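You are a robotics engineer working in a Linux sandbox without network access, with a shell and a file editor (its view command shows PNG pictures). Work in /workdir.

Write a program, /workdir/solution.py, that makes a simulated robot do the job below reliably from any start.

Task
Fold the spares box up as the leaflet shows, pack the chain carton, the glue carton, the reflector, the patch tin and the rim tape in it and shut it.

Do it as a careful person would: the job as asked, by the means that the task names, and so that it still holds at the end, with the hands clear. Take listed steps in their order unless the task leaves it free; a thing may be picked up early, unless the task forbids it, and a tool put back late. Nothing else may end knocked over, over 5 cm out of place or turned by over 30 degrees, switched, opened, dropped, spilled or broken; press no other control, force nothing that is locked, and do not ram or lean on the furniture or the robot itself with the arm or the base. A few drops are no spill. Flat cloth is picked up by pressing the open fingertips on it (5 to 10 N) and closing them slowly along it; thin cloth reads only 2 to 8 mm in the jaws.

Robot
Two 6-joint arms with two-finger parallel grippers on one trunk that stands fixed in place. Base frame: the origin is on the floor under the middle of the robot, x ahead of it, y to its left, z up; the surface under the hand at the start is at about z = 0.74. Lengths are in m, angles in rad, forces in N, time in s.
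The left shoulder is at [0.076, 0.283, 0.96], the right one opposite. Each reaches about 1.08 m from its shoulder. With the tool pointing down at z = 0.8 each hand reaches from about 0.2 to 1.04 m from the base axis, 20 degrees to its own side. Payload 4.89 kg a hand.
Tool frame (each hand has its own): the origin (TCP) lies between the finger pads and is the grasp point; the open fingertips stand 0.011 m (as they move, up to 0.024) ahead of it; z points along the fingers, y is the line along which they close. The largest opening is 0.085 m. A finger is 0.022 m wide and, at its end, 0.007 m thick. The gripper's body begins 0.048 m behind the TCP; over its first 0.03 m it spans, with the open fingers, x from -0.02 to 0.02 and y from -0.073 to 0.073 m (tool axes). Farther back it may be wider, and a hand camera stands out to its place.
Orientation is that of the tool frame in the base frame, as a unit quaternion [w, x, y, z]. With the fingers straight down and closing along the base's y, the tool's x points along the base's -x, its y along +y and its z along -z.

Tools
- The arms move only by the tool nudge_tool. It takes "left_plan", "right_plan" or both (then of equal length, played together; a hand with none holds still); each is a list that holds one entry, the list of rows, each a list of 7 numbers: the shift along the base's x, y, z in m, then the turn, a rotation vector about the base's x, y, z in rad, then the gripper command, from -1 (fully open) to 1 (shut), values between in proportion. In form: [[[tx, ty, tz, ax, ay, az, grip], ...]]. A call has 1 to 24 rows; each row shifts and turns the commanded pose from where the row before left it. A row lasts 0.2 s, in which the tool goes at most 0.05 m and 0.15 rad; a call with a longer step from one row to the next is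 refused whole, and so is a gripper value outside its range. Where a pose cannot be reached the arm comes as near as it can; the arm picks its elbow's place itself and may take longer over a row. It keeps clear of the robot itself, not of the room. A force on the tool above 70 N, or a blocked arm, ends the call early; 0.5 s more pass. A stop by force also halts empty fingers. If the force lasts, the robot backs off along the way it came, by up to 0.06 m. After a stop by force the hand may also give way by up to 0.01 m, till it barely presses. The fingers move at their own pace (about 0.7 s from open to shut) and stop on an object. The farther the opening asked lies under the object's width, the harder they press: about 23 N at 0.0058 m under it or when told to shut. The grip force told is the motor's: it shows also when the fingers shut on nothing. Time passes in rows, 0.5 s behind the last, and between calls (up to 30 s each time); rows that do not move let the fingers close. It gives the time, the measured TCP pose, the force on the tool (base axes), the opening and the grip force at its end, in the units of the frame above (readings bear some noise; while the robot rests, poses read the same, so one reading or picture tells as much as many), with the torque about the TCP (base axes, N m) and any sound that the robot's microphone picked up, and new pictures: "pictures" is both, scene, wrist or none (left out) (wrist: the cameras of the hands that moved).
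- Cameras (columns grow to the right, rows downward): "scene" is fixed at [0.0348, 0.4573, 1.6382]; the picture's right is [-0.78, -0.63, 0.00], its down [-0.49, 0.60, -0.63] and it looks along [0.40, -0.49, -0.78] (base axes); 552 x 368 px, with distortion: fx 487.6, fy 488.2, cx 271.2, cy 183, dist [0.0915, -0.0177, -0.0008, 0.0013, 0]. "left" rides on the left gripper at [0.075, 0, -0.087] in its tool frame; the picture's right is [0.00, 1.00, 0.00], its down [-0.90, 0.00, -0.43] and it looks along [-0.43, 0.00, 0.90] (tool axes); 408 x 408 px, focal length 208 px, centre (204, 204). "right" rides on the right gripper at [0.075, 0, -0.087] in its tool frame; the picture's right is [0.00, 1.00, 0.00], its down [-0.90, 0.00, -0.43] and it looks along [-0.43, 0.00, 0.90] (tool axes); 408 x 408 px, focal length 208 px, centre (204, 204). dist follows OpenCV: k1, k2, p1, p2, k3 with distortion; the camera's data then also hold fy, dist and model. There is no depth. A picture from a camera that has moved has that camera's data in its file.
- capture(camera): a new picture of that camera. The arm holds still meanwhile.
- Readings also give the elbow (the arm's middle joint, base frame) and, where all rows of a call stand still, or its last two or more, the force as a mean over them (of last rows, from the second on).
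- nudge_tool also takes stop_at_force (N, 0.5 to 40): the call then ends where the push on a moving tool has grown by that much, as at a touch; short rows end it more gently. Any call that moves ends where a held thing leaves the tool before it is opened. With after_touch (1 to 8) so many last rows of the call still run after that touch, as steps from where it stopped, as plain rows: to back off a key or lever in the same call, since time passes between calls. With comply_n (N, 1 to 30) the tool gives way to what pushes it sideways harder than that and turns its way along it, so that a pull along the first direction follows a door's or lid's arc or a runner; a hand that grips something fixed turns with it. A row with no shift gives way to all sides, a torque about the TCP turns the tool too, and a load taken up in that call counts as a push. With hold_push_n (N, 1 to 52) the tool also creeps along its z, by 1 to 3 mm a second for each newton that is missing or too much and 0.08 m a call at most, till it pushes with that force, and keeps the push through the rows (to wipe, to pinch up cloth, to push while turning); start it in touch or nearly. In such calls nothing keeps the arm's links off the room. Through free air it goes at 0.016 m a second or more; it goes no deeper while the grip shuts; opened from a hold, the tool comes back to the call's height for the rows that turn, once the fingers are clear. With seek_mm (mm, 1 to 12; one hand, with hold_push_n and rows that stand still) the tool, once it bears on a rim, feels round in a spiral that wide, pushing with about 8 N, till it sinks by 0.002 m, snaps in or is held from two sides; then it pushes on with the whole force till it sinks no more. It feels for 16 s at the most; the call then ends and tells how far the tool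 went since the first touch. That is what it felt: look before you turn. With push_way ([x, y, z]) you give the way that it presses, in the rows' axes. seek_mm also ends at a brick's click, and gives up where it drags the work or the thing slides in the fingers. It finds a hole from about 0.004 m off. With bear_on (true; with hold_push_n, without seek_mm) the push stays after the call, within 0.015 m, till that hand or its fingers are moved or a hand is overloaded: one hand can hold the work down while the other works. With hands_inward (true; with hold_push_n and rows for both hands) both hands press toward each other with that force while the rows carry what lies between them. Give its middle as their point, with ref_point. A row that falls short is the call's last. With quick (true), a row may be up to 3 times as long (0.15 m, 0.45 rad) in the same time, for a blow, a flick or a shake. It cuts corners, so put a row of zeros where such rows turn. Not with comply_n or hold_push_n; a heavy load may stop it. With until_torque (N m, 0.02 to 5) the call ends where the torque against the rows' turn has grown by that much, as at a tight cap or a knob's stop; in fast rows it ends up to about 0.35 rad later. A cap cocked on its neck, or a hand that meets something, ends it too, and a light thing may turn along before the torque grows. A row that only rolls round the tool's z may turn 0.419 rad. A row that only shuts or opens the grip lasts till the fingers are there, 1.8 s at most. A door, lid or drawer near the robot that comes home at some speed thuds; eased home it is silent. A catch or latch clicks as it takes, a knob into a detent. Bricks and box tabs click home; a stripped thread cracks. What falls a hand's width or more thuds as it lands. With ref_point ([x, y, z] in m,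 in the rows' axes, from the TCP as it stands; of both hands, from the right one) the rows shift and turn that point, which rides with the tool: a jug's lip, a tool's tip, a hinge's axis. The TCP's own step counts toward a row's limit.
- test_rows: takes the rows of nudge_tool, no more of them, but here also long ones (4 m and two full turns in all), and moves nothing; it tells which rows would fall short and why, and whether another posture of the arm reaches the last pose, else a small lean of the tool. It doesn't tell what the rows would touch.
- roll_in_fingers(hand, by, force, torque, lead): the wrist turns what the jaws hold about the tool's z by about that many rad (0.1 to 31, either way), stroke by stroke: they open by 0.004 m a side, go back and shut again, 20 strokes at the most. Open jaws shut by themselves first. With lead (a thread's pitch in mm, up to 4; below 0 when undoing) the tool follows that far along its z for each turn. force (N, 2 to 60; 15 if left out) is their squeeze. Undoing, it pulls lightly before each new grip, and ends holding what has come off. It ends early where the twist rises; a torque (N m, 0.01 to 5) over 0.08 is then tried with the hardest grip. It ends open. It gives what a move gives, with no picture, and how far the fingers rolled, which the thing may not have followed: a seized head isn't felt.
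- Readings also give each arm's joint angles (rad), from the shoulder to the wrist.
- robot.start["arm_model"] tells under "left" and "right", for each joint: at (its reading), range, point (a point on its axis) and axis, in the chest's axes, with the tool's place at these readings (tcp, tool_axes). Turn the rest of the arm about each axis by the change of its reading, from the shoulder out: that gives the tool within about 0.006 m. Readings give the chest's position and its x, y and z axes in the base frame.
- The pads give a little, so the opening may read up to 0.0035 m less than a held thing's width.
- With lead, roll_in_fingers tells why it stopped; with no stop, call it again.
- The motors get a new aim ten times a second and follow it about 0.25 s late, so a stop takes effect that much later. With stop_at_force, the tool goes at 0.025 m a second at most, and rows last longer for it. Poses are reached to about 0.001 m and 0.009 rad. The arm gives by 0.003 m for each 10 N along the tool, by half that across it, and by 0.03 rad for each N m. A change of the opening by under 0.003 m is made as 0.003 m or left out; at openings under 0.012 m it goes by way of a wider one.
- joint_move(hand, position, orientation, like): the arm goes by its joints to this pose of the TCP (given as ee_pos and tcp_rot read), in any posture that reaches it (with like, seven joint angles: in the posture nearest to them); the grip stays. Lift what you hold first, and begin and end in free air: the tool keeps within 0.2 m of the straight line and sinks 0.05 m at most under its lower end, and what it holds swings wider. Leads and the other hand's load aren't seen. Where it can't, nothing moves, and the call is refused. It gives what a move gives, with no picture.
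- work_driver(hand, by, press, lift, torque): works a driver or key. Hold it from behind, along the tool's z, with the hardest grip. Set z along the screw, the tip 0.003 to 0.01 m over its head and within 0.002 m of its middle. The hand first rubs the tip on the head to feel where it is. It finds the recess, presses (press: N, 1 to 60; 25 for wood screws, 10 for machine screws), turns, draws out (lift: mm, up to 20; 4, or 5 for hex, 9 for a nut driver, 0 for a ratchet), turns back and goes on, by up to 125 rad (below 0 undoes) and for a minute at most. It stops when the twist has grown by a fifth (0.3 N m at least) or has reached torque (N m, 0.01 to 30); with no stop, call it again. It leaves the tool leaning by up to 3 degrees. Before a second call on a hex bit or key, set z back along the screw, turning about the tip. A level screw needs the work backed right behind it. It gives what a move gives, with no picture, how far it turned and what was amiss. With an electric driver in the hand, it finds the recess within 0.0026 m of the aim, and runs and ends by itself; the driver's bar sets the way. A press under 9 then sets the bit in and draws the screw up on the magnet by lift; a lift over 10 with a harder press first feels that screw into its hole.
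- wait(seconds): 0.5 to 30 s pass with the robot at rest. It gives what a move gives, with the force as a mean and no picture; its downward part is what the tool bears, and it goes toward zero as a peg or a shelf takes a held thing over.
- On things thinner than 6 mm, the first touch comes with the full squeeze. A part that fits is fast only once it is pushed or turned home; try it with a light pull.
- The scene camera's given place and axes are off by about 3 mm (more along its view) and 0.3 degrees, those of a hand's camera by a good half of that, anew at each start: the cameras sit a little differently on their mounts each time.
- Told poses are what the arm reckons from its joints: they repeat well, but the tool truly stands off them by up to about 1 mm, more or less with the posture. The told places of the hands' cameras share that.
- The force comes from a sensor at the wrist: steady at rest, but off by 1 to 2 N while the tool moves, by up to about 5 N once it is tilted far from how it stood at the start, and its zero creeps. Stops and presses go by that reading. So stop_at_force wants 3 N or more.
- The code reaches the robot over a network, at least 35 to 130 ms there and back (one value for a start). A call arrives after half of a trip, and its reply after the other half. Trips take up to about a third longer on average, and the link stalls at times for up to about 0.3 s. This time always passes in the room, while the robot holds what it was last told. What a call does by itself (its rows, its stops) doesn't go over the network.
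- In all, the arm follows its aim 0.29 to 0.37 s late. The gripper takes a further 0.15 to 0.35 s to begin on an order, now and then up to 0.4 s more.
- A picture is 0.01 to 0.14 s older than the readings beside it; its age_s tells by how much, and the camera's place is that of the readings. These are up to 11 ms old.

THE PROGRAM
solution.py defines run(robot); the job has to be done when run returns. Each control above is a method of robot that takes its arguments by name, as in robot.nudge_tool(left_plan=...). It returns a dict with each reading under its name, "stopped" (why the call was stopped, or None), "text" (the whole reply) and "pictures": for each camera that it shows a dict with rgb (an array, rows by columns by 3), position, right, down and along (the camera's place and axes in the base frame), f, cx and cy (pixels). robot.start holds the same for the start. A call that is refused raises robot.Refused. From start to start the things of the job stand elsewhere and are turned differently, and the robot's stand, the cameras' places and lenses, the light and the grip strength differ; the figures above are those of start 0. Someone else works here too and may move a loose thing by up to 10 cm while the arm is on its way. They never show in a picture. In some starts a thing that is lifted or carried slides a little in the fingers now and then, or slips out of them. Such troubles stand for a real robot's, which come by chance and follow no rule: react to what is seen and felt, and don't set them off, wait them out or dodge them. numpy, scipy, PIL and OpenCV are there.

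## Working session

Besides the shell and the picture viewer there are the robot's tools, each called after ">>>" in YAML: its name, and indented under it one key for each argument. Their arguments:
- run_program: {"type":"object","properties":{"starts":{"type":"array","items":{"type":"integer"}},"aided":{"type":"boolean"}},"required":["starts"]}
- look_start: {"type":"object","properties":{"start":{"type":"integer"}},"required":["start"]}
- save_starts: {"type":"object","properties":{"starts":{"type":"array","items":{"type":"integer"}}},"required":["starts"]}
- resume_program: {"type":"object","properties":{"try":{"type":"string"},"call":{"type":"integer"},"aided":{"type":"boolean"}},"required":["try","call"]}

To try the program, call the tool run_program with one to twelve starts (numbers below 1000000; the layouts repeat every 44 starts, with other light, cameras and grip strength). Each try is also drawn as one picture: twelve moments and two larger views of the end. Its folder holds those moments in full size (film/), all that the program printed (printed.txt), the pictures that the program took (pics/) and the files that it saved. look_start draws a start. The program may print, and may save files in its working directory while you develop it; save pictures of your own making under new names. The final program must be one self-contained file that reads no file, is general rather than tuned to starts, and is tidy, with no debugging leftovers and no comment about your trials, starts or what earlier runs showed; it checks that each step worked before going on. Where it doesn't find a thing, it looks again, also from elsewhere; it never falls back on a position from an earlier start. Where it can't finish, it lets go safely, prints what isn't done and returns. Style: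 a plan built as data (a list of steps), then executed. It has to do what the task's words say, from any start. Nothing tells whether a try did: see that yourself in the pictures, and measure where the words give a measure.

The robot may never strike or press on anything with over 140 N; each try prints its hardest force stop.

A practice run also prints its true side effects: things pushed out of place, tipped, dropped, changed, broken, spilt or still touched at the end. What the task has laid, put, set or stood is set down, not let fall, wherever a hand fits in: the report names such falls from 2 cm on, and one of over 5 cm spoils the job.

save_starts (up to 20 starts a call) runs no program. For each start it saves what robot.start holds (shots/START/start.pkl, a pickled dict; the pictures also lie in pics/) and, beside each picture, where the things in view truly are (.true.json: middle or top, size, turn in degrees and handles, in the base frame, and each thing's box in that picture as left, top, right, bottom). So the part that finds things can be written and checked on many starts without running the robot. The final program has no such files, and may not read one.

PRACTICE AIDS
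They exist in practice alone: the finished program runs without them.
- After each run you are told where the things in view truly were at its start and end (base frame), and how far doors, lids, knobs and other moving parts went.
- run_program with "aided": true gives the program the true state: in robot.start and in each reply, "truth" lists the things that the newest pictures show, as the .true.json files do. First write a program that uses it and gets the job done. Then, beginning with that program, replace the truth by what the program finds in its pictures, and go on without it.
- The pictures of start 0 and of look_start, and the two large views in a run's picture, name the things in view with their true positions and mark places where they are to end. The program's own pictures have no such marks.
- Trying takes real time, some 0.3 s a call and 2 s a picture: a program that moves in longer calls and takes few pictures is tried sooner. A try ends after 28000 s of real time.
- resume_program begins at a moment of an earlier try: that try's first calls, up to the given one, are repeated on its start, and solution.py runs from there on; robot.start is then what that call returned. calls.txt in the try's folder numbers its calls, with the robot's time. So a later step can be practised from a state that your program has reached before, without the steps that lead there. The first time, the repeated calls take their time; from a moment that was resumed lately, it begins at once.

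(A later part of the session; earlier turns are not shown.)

```bash
cd /workdir; cat src/d_fold.py
```

```text
# ---------------------------------------------------------------- folding

def edge_points(*corners):
    """Points along a chain of straight card edges."""
    return np.vstack([np.linspace(a, b, 12) for a, b in zip(corners, corners[1:])])


# The top edges that a hand has to keep clear of, and heights at which it passes over the box.
SIDES = np.vstack([edge_points([s * 45, -EAR, 53], [s * SIDE, -EAR, 53], [s * SIDE, EAR, 53],
                               [s * 45, EAR, 53]) for s in (-1, 1)])
TRAY = np.vstack([SIDES, edge_points([-SIDE, -85, 57], [SIDE, -85, 57])])
OVER_TRAY, OVER_LID = 110, 160


def height_of(rig, name):
    """How high a panel of the box reaches."""
    return panels(rig.folds)[name][..., 2].max()


def check_pinch(hand, name):
    if not 1.5 < hand.opening() < 6:
        raise Missed(f'the {name} is not between the fingers')


class Step:
    """One step of the plan, with the ways in which it can be done.

    One hand works while the other, if the step has pins, holds the box down at one of them,
    clear of the card's edges. Fingertips pass over the box at the headroom's height.
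    """
    title, name, folds, pins, card, headroom = '', '', {}, (), SIDES, OVER_LID

    def __init__(self, number):
        self.number = number

    def ways(self):
        """The variants of the step, each as the arguments of the methods below."""
        raise NotImplementedError

    def spots(self, *way):
        """The spots that the working hand must reach, in their order."""
        raise NotImplementedError

    def helper_spots(self, *way):
        """Spots for the other hand, and where the working hand is meanwhile."""
        return None

    def allows(self, hand, pin, *way):
        """Whether this hand may work while the other holds there; the arms must not cross."""
        return (pin[1] > FRONT) if hand.name == 'left' else (pin[1] < BACK)

    def room_away(self, rig, hand, box):
        """The mm that this hand has to spare at what the step needs away from the box."""
        return np.inf

    def do(self, rig, hand, *way):
        """Do the step, with the box already held if it has to be."""
        raise NotImplementedError

    def guesses(self, rig):
        """The box's folds if this step has worked, and if it has only worked in part."""
        return [{**rig.folds, **{name: share * angle + (1 - share) * rig.folds.get(name, 0)
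                                 for name, angle in self.folds.items()}}
                for share in (1, 0.6, 0.3, 0)]

    def worked(self, folds):
        """Whether the angles that were seen are near enough to those wanted."""
        return folds[self.name] > self.folds[self.name] - 18

    def check(self, rig, hand):
        """Look whether the box has its new shape, in doubt from a second side."""
        seen = look(rig, hand, guesses=self.guesses(rig)).angles
        if not self.worked(seen):
            camera = hand.pose()[1][:, 0] @ rig.box.axes
            go_looking(rig, hand, 40 * Y, np.cross(camera, Z) * hand.arm.side)
            seen = look(rig, hand, stay=True, guesses=self.guesses(rig)).angles
        if not self.worked(seen):
            raise Missed(f'the {self.name} is not folded far enough')
        rig.folds.update({name: angle if abs(seen[name] - angle) < 8 else seen[name]
                          for name, angle in self.folds.items()})

    def take_stock(self, rig):
        """Look how a miss has left the box."""
        seen = look(rig, rig.right, guesses=self.guesses(rig)).angles
        rig.folds.update({name: seen[name] for name in self.folds})


class Crease(namedtuple('Crease', 'name at out width camera')):
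    """A panel, the point of its crease where a finger works, and the way it lies out."""

    def spot(self, out, z):
        """An upright finger whose inner side is so far out from the crease."""
        return Spot(np.r_[self.at, z] + self.out * (out + FINGER), -Z, self.camera)

    def at_edge(self, angle):
        """The finger's side against the panel's free edge."""
        c, s = cos_sin(angle)
        return self.spot(self.width * c + CARD / 2 * s, max(2, self.width * s - 13))

    def on_face(self, angle, out=-13):
        """The fingertip on the panel's outer face, so far out from its free edge."""
        c, s = cos_sin(angle)
        radius = self.width + out
        return self.spot(radius * c + CARD / 2 * s, radius * s + CARD / 2 * (1 - c))

    def outside(self, z):
        """The finger just beyond the free edge of the flat panel."""
        return self.spot(self.width + 6, z)

    def catch(self, hand, force, lift):
        """Press a fingertip on the flat panel's cut edge; return give, height and zero force."""
        hand.travel(self.outside(14))
        table = hand.touch(self.outside(-1.5))
        if table is not None and table > 2:
            return None
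        z = (0.2 if table is None else table + 0.1) + lift
        hand.move(self.outside(z))
        hand.rig.wait(0.5)
        zero, give = hand.force(), 0.0
        while give < 16:
            hand.move(self.spot(self.width - give, z), step=2)
            missing = force - (hand.force() - zero) @ self.out
            if missing < 1.2:
                return give, z, zero
            give += min(missing / 2.8, 3)
        return None

    def start(self, hand, top):
        """Lift the flat panel by the friction at its edge, so that it stays a little raised."""
        rig = hand.rig
        for force, lift in ((17, 0), (20, 0), (20, 0.7), (22, -0.3)):
            if height_of(rig, self.name) > 18:
                hand.travel(self.outside(2.5))
                return
            hand.other.bear(5 * self.out)
            caught = self.catch(hand, force, lift)
            if caught:
                give, z, zero = caught

                def arc(angle, extra=0):
                    c, s = cos_sin(angle)
                    return self.spot((self.width + extra) * c - give, z + (self.width + extra) * s)

                slow = np.degrees(np.arange(1, 21) / self.width)
                hand.move(*map(arc, slow))
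                rig.wait(0.5)
                engaged = np.linalg.norm(hand.force() - zero) > 3.5
                hand.move(*map(arc, span(slow[-1], top, 2)))
                if engaged:
                    hand.move(arc(top, 8), arc(top - 15, 12), self.outside(2.5), step=10)
                    return
            guesses = [{**rig.folds, self.name: angle} for angle in (0, 25)]
            rig.folds[self.name] = look(rig, hand, guesses=guesses).angles[self.name]
        raise Missed(f'the {self.name} does not come off the table')


class FoldUp(Step):
    """Fold a panel over to the top angle and hold it there, so that it springs back upright."""

    def __init__(self, number, name, points, out, width, top, seconds, rest=90):
        super().__init__(number)
        self.title, self.name = f'fold the {name} up', name
        self.points, self.out, self.width = points, out, width
        self.top, self.seconds, self.folds = top, seconds, {name: rest}
        if name.endswith('side'):
            self.folds.update({name.replace('side', ear): -35 for ear in ('back ear', 'front ear')})
            self.pins, self.headroom = list(product((0, -30, 30), (-45, -20, 0, 20, 45))), OVER_TRAY
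        else:
            self.pins = list(product((0, -25, 25), (180, 205, 230, 250)))
            self.card = np.vstack([SIDES, edge_points(
                [-WING, 170, 47], [-WING, 318, 47], [WING, 318, 47], [WING, 170, 47])])

    def ways(self):
        return [(Crease(self.name, at, self.out, self.width, sign * self.out),)
                for at in self.points for sign in (1, -1)]

    def spots(self, crease):
        return [crease.outside(0), crease.at_edge(60), crease.on_face(120),
                crease.on_face(self.top), crease.on_face(70, 25)]

    def allows(self, hand, pin, crease):
        """The push on the edge must not turn the box about the pin."""
        return abs(np.cross(np.r_[np.subtract(pin, crease.at), 0], self.out)[2]) <= 65

    def do(self, rig, hand, crease):
        crease.start(hand, 43)
        hand.move(*map(crease.at_edge, span(14, 90, 7)), step=5)
        hand.move(*map(crease.on_face, span(95, self.top, 4.5)))
        rig.wait(self.seconds)
        hand.move(*map(crease.on_face, span(self.top, 72, 8)), crease.on_face(70, 0),
                  crease.on_face(70, 25))


class FoldEar(Step):
    """Swing an ear in with a leaning finger, low down so that its side wall stays up."""
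    pins = list(product((0, -30, 30), (-45, -20, 0, 20, 45, -180, 200, 260)))
    headroom = OVER_TRAY

    def __init__(self, number, side, end):
        super().__init__(number)
        self.name = f'{side} {end} ear'
        self.title, self.folds = f'fold the {self.name} in', {self.name: 91, f'{side} side': 87}
        self.corner = np.array([1 if side == 'near' else -1, 1 if end == 'back' else -1, 1])

    def ways(self):
        return [(1,), (-1,)]

    def spot(self, angle, camera, z=9.5):
        """The finger on the ear's outer face, with the ear at that angle."""
        normal, along = self.corner * heading(angle), self.corner * heading(angle + 90)
        tip = self.corner * [SIDE, EAR, z] + 46 * along + (FINGER + 2) * normal
        facing = self.corner * heading(np.clip(angle, 10, 160))
        return Spot(tip, -Z - np.interp(angle, [-30, 10], [0, 0.2]) * normal, camera * facing)

    def spots(self, camera):
        return [self.spot(angle, camera) for angle in (-65, -20, 10, 40, 70, 100, 135, 165, 78)]

    def do(self, rig, hand, camera):
        hand.other.bear()
        hand.travel(self.spot(-65, camera))
        hand.move(*(self.spot(angle, camera) for angle in span(-55, 165, 6)), step=8)
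        rig.wait(1.5)
        hand.move(*(self.spot(angle, camera) for angle in span(165, 80, 7)),
                  self.spot(78, camera, 30), self.spot(78, camera, 70), step=10)


class CurlFront(Step):
    """Raise the front wall, with the wall top and the inner wall curled over it."""
    title, name, headroom = 'fold the front wall up', 'front wall', OVER_TRAY
    folds = {'front wall': 42, 'wall top': 6, 'inner wall': 46}
    pins = list(product((0, -30, 30), (0, 20, 45)))
    card = np.vstack([SIDES, edge_points([-SIDE, -40, 55], [SIDE, -40, 55])])

    def ways(self):
        return [(Crease('inner wall', (x, KNEE), -Y, 55, sign * Y),)
                for x in (0, 20, -20) for sign in (-1, 1)]

    @staticmethod
    def on_inner_wall(crease, wall, bend):
        """The fingertip on the inner wall, with the front wall and the roll at these angles."""
        out, z, _ = (WALL * heading(wall) + WALL_TOP * heading(wall + bend / 2)
                     + 33 * heading(wall + bend) + CARD / 2 * heading(wall + bend - 90))
        return crease.spot(out + KNEE - FRONT, z + CARD / 2)

    def spots(self, crease):
        return [crease.outside(0), self.on_inner_wall(crease, 75, 107),
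                self.on_inner_wall(crease, 22, 40)]

    def do(self, rig, hand, crease):
        crease.start(hand, 36)
        hand.move(*(crease.spot(out, z) for out, z in (
            (55, 2), (53, 6), (49, 14), (43, 22), (34, 30), (22, 36), (12, 39), (2, 41))), step=3)
        hand.move(*(self.on_inner_wall(crease, wall, 88 + wall / 4) for wall in span(6, 75, 3)),
                  step=4)
        rig.wait(1)
        hand.move(*(self.on_inner_wall(crease, *angles)
                    for angles in ((60, 85), (45, 65), (30, 50), (22, 40))), step=8)


class LockFront(Step):
    """Pinch the inner wall down over the ears, and press on the wall top till its tabs click.

    They slide to their slots as the pinch eases, and slide back only under a light press.
    """
    title, headroom = 'fold the wall top over and the inner wall down', OVER_TRAY
    folds = {'near side': 89, 'far side': 89, 'front wall': 91, 'wall top': 86, 'inner wall': 94}
    pins, card = CurlFront.pins, CurlFront.card

    def ways(self):
        return list(product((1, -1), (Y, -Y)))

    @staticmethod
    def jaws(side, y, z, lean, gap):
        """Jaws across the wall near one of its ends, the outer finger's tip at y and z."""
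        c, s = cos_sin(lean)
        return Spot(np.array([60 * side, y + gap / 2 * c, z + gap / 2 * s]), s * Y - c * Z,
                    side * X, gap)

    def on_wall(self, side, angle, lean, gap):
        """Jaws with the outer finger on the front wall, which stands at that angle."""
        c, s = cos_sin(angle)
        y, z = FRONT - 45 * c - CARD / 2 * s, 45 * s + CARD / 2 * (1 - c)
        return self.jaws(side, y, z, lean, gap)

    @staticmethod
    def on_top(side, camera, z):
        """The helper's finger over the wall top, near the other end."""
        return Spot(np.array([-70 * side, -85, z]), 0.47 * side * X - Z, camera)

    def spots(self, side, _):
        start = self.jaws(side, -190, 56, 50, 85)
        return [raised(start, 140), start, self.jaws(side, -152, 24, 50, 85),
                self.on_wall(side, 88, 60, 85), self.on_wall(side, 88, 0, 44)]

    def helper_spots(self, side, camera):
        return ([self.on_top(side, camera, z) for z in (45, 90)],
                [self.jaws(side, -93.5, 22, 0, 25)])

    def pinch_low(self, hand, side):
        """Push the inner wall's foot home where its tabs have caught on the floor."""
        hand.move(self.jaws(side, -94, 27, 0, 36), step=4)
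        hand.move(self.jaws(side, -94, 8, 0, 36), step=4)
        for gap in (28, 22, 16, 12):
            hand.move(self.jaws(side, -93.5, 8, 0, gap), step=2)
        hand.move(self.jaws(side, -90.9, 8, 0, 5))
        hand.rig.wait(0.5)

    def do(self, rig, hand, side, camera):
        hand.travel(self.jaws(side, -190, 56, 50, 85), height=140)
        hand.move(self.jaws(side, -152, 24, 50, 85), step=20)
        hand.move(*(self.on_wall(side, angle, 50 + (angle - 35) / 5.3, 85)
                    for angle in span(35, 88, 6)), step=8)
        for gap in (66, 46):
            hand.move(self.on_wall(side, 88, 60, gap), step=4)
        hand.move(*(self.on_wall(side, 88, lean, 44) for lean in span(50, 0, 10)))
        for gap, z in ((33, 36), (23, 27), (13, 22)):
            hand.move(self.jaws(side, -93.5, z, 0, gap), step=4)
        hand.move(self.jaws(side, -90.9, 21, 0, 5))
        rig.wait(0.5)
        if hand.opening() > 12:
            self.pinch_low(hand, side)
        if not 6 < hand.opening() < 13:
            raise Missed('the inner wall is not folded down')
        hand.other.travel(self.on_top(side, camera, 72), height=90)
        for depth, gap in ((46, 13), (44, 20), (46, 13), (43, 25), (45, 16)):
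            hand.other.move(self.on_top(side, camera, depth), step=2)
            hand.grip(gap)
            if rig.clicks >= 2:
                break
            hand.other.move(self.on_top(side, camera, 54), step=2)
            hand.grip(5)
        hand.grip(25)
        hand.other.rise()
        hand.rise()

    def check(self, rig, hand):
        if rig.clicks < 2:
            raise Missed('the tabs did not click into their slots')
        rig.folds.update(self.folds)
        rig.locked = set(rig.folds) - {'back wall', 'lid'}


class SwingLid(Step):
    """A step that swings the lid, which has to end up turned by the least angle in all.

    The stages are angles of the back wall and the lid at which it may come to rest.
    """
    stages, least = (), 0

    def guesses(self, rig):
        return [{**rig.folds, **self.folds, 'back wall': wall, 'lid': lid}
                for wall, lid in self.stages]

    def worked(self, folds):
        return folds['back wall'] + folds['lid'] > self.least


class RaiseBack(SwingLid):
    """Raise the lid's end, take it by the flap and swing the back wall upright with it.

    The lid's weight pulls the wall down again until the box is shut.
    """
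    title, name = 'fold the back wall up', 'back wall'
    folds = {'back wall': 11, 'lid': 9, 'flap': 9}
    stages, least = ((11, 9), (23, 12), (2, 8), (0, 0)), 8
    pins = list(product((0, -30, 30), (-20, 0, 20)))
    card = np.vstack([TRAY, *(edge_points(*panels({'back wall': wall, 'lid': 10})[name][0])
                              for wall in (60, 90) for name in ('lid', 'near wing', 'far wing'))])

    def ways(self):
        return [(Crease('lid', (0, BACK + WALL), Y, LID + 44.8, sign * Y), camera)
                for sign in (1, -1) for camera in (X, -X)]

    @staticmethod
    def jaws(y, z, camera, gap):
        """Jaws that lean over the lid's end, the lower finger's tip at y and z."""
        c, s = cos_sin(42)
        return Spot(np.array([0, y - gap / 2 * s, z + gap / 2 * c]), -c * Y - s * Z, camera, gap)

    @staticmethod
    def on_flap(wall, camera, gap=0):
        """Jaws on the flap, with the back wall at that angle."""
        lid = wall + 10
        flap = lid + np.interp(wall, [0, 90], [32, 0])
        y, z, _ = WALL * heading(wall) + (LID - wall / 60) * heading(lid) + 22 * heading(flap)
        c, s = cos_sin(flap)
        return Spot(np.array([0, BACK + y, CARD / 2 + z]), -c * Y - s * Z, camera, gap)

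    def spots(self, crease, camera):
        return [crease.outside(0), crease.at_edge(42), self.jaws(380, 12, camera, 60),
                *(self.on_flap(wall, camera) for wall in (0, 30, 60, 90)),
                self.jaws(380, 40, camera, 60)]

    def do(self, rig, hand, crease, camera):
        rig.headroom = self.headroom
        crease.start(hand, 42)
        z = max(12, height_of(rig, 'flap') - 30)
        hand.travel(self.jaws(380, z, camera, 60))
        hand.move(self.jaws(338 - (z - 12) / 3, z, camera, 60), self.on_flap(0, camera, 60), step=8)
        hand.grip(0)
        check_pinch(hand, 'flap')
        hand.move(*(self.on_flap(wall, camera) for wall in span(2, 90, 3)), step=15)
        rig.wait(2)
        check_pinch(hand, 'flap')
        hand.move(*(self.on_flap(wall, camera) for wall in span(90, 6, 3)), step=15)
        hand.grip(60)
        hand.move(self.jaws(390, 45, camera, 60), step=15)


class LiftLid(SwingLid):
    """Swing the lid up by a wing and back, so that it stays high enough to get under it."""
    title, name = 'lift the lid', 'lid'
    folds = {'back wall': 14, 'lid': 7}
    stages, least = ((14, 7), (25, 12), (7, 4), (0, 0)), 10

    def ways(self):
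        return list(product((WING, -WING), (1, -1)))

    @staticmethod
    def on_wing(x, camera, angle, gap=0, height=22):
        """Jaws on a wing, with the lid at that angle to the table."""
        y, z, _ = WALL * heading(0.85 * angle) + 90 * heading(angle) + height * heading(angle + 90)
        c, s = cos_sin(angle - 42)
        tip = np.array([x, BACK + y, CARD / 2 + z])
        return Spot(tip, s * Y - c * Z, camera * (c * Y + s * Z), gap)

    def spots(self, *way):
        swing = [self.on_wing(*way, angle) for angle in (0, 45, 88)]
        return [self.on_wing(*way, 0, 30, 70), *swing, self.on_wing(*way, 22, 30, 70)]

    def do(self, rig, hand, *way):
        look(rig, hand)
        hand.travel(self.on_wing(*way, 0, 30, 70))
        hand.move(self.on_wing(*way, 0, 30), step=10)
        hand.grip(0)
        check_pinch(hand, 'wing')
        hand.move(*(self.on_wing(*way, angle) for angle in span(3, 88, 4)), step=12)
        rig.wait(2)
        check_pinch(hand, 'wing')
        hand.move(*(self.on_wing(*way, angle) for angle in span(88, 22, 4)), step=12)
        hand.grip(30)
        hand.move(self.on_wing(*way, 22, 30, 70), step=15)


class ShutLid(SwingLid):
    """Swing the lid over with one hand while the other steers the flap in behind the front."""
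    title, name = 'shut the lid', 'lid'
    folds = {'back wall': 88, 'lid': 94}
    stages, least = ((88, 94), (88, 82), (88, 73), (82, 60), (65, 50), (50, 45), (14, 7)), 174

    def ways(self):
        return [(x, (-1.2 * x, skew, side)) for skew in (0, 30, -30) for x in (-45, 45)
                for side in (1, -1)]

    @staticmethod
    def on_lid(x, wall, lid):
        """A leaning finger on the lid's outer face, at these angles of the two creases."""
        y, z, _ = (WALL * heading(wall) + 150 * heading(wall + lid)
                   + CARD / 2 * heading(wall + lid - 90))
        c, s = cos_sin(np.interp(wall + lid, [20, 60, 90, 180], [55, 45, 35, 15]))
        return Spot(np.array([x, BACK + y + FINGER * c, CARD / 2 + z - FINGER * s]),
                    -s * Y - c * Z, -Y)

    def behind(self, x, y):
        """The finger low behind the lid, ready to go under it."""
        return self.on_lid(x, 17, 0)._replace(tip=np.array([x, y, 12.0]))

    @staticmethod
    def at_flap(y, x, skew, side):
        """A leaning finger that has pushed the flap's edge to y, from straight or askew."""
        z = np.interp(y, [-105, -82], [77, 67])
        return Spot(np.array([x, y - FINGER * abs(cos_sin(skew)[1]), z]),
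                    1.4 * heading(90 + skew) - Z, side * heading(skew))

    def spots(self, x, *_):
        return [self.behind(x, 350)] + [
            self.on_lid(x, *angles) for angles in ((17, 0), (55, 5), (90, 8), (90, 50), (90, 90))]

    def helper_spots(self, x, guide):
        return ([self.at_flap(y, *guide) for y in (-150, -73)],
                [self.on_lid(x, 90, lid) for lid in (72, 80)])

    def do(self, rig, hand, x, guide):
        hand.other.travel(self.at_flap(-150, *guide))
        look(rig, hand)
        hand.travel(self.behind(x, 350))
        rig.headroom = 240
        hand.move(self.behind(x, 310), self.on_lid(x, 17, 0), step=8)
        hand.move(*(self.on_lid(x, 0.92 * angle, 0.08 * angle) for angle in span(20, 97, 4)),
                  *(self.on_lid(x, 90, lid) for lid in span(10, 30, 4)), step=12)
        if hand.move(*(self.on_lid(x, 90, lid) for lid in span(33, 72, 4)), step=5, guard=10):
            raise Missed('the wings do not go in')
        hand.other.move(self.at_flap(-110, *guide))
        hand.other.move(*(self.at_flap(y, *guide) for y in (-105, -92)), step=4)
        for y in (-76, -73, -70):
            hand.other.move(self.at_flap(y, *guide), step=4)
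            if not hand.move(self.on_lid(x, 90, 78), step=3, guard=14):
                break
            hand.move(self.on_lid(x, 90, 71), step=3)
        else:
            raise Missed('the flap does not go in')
        hand.other.move(self.at_flap(-150, *guide))
        hand.move(self.on_lid(x, 90, 86), self.on_lid(x, 90, 91), step=3, guard=10)
        rig.wait(5)
        hand.move(self.on_lid(x, 90, 86), step=2)
        rig.locked |= set(self.folds)
        hand.other.park()
```

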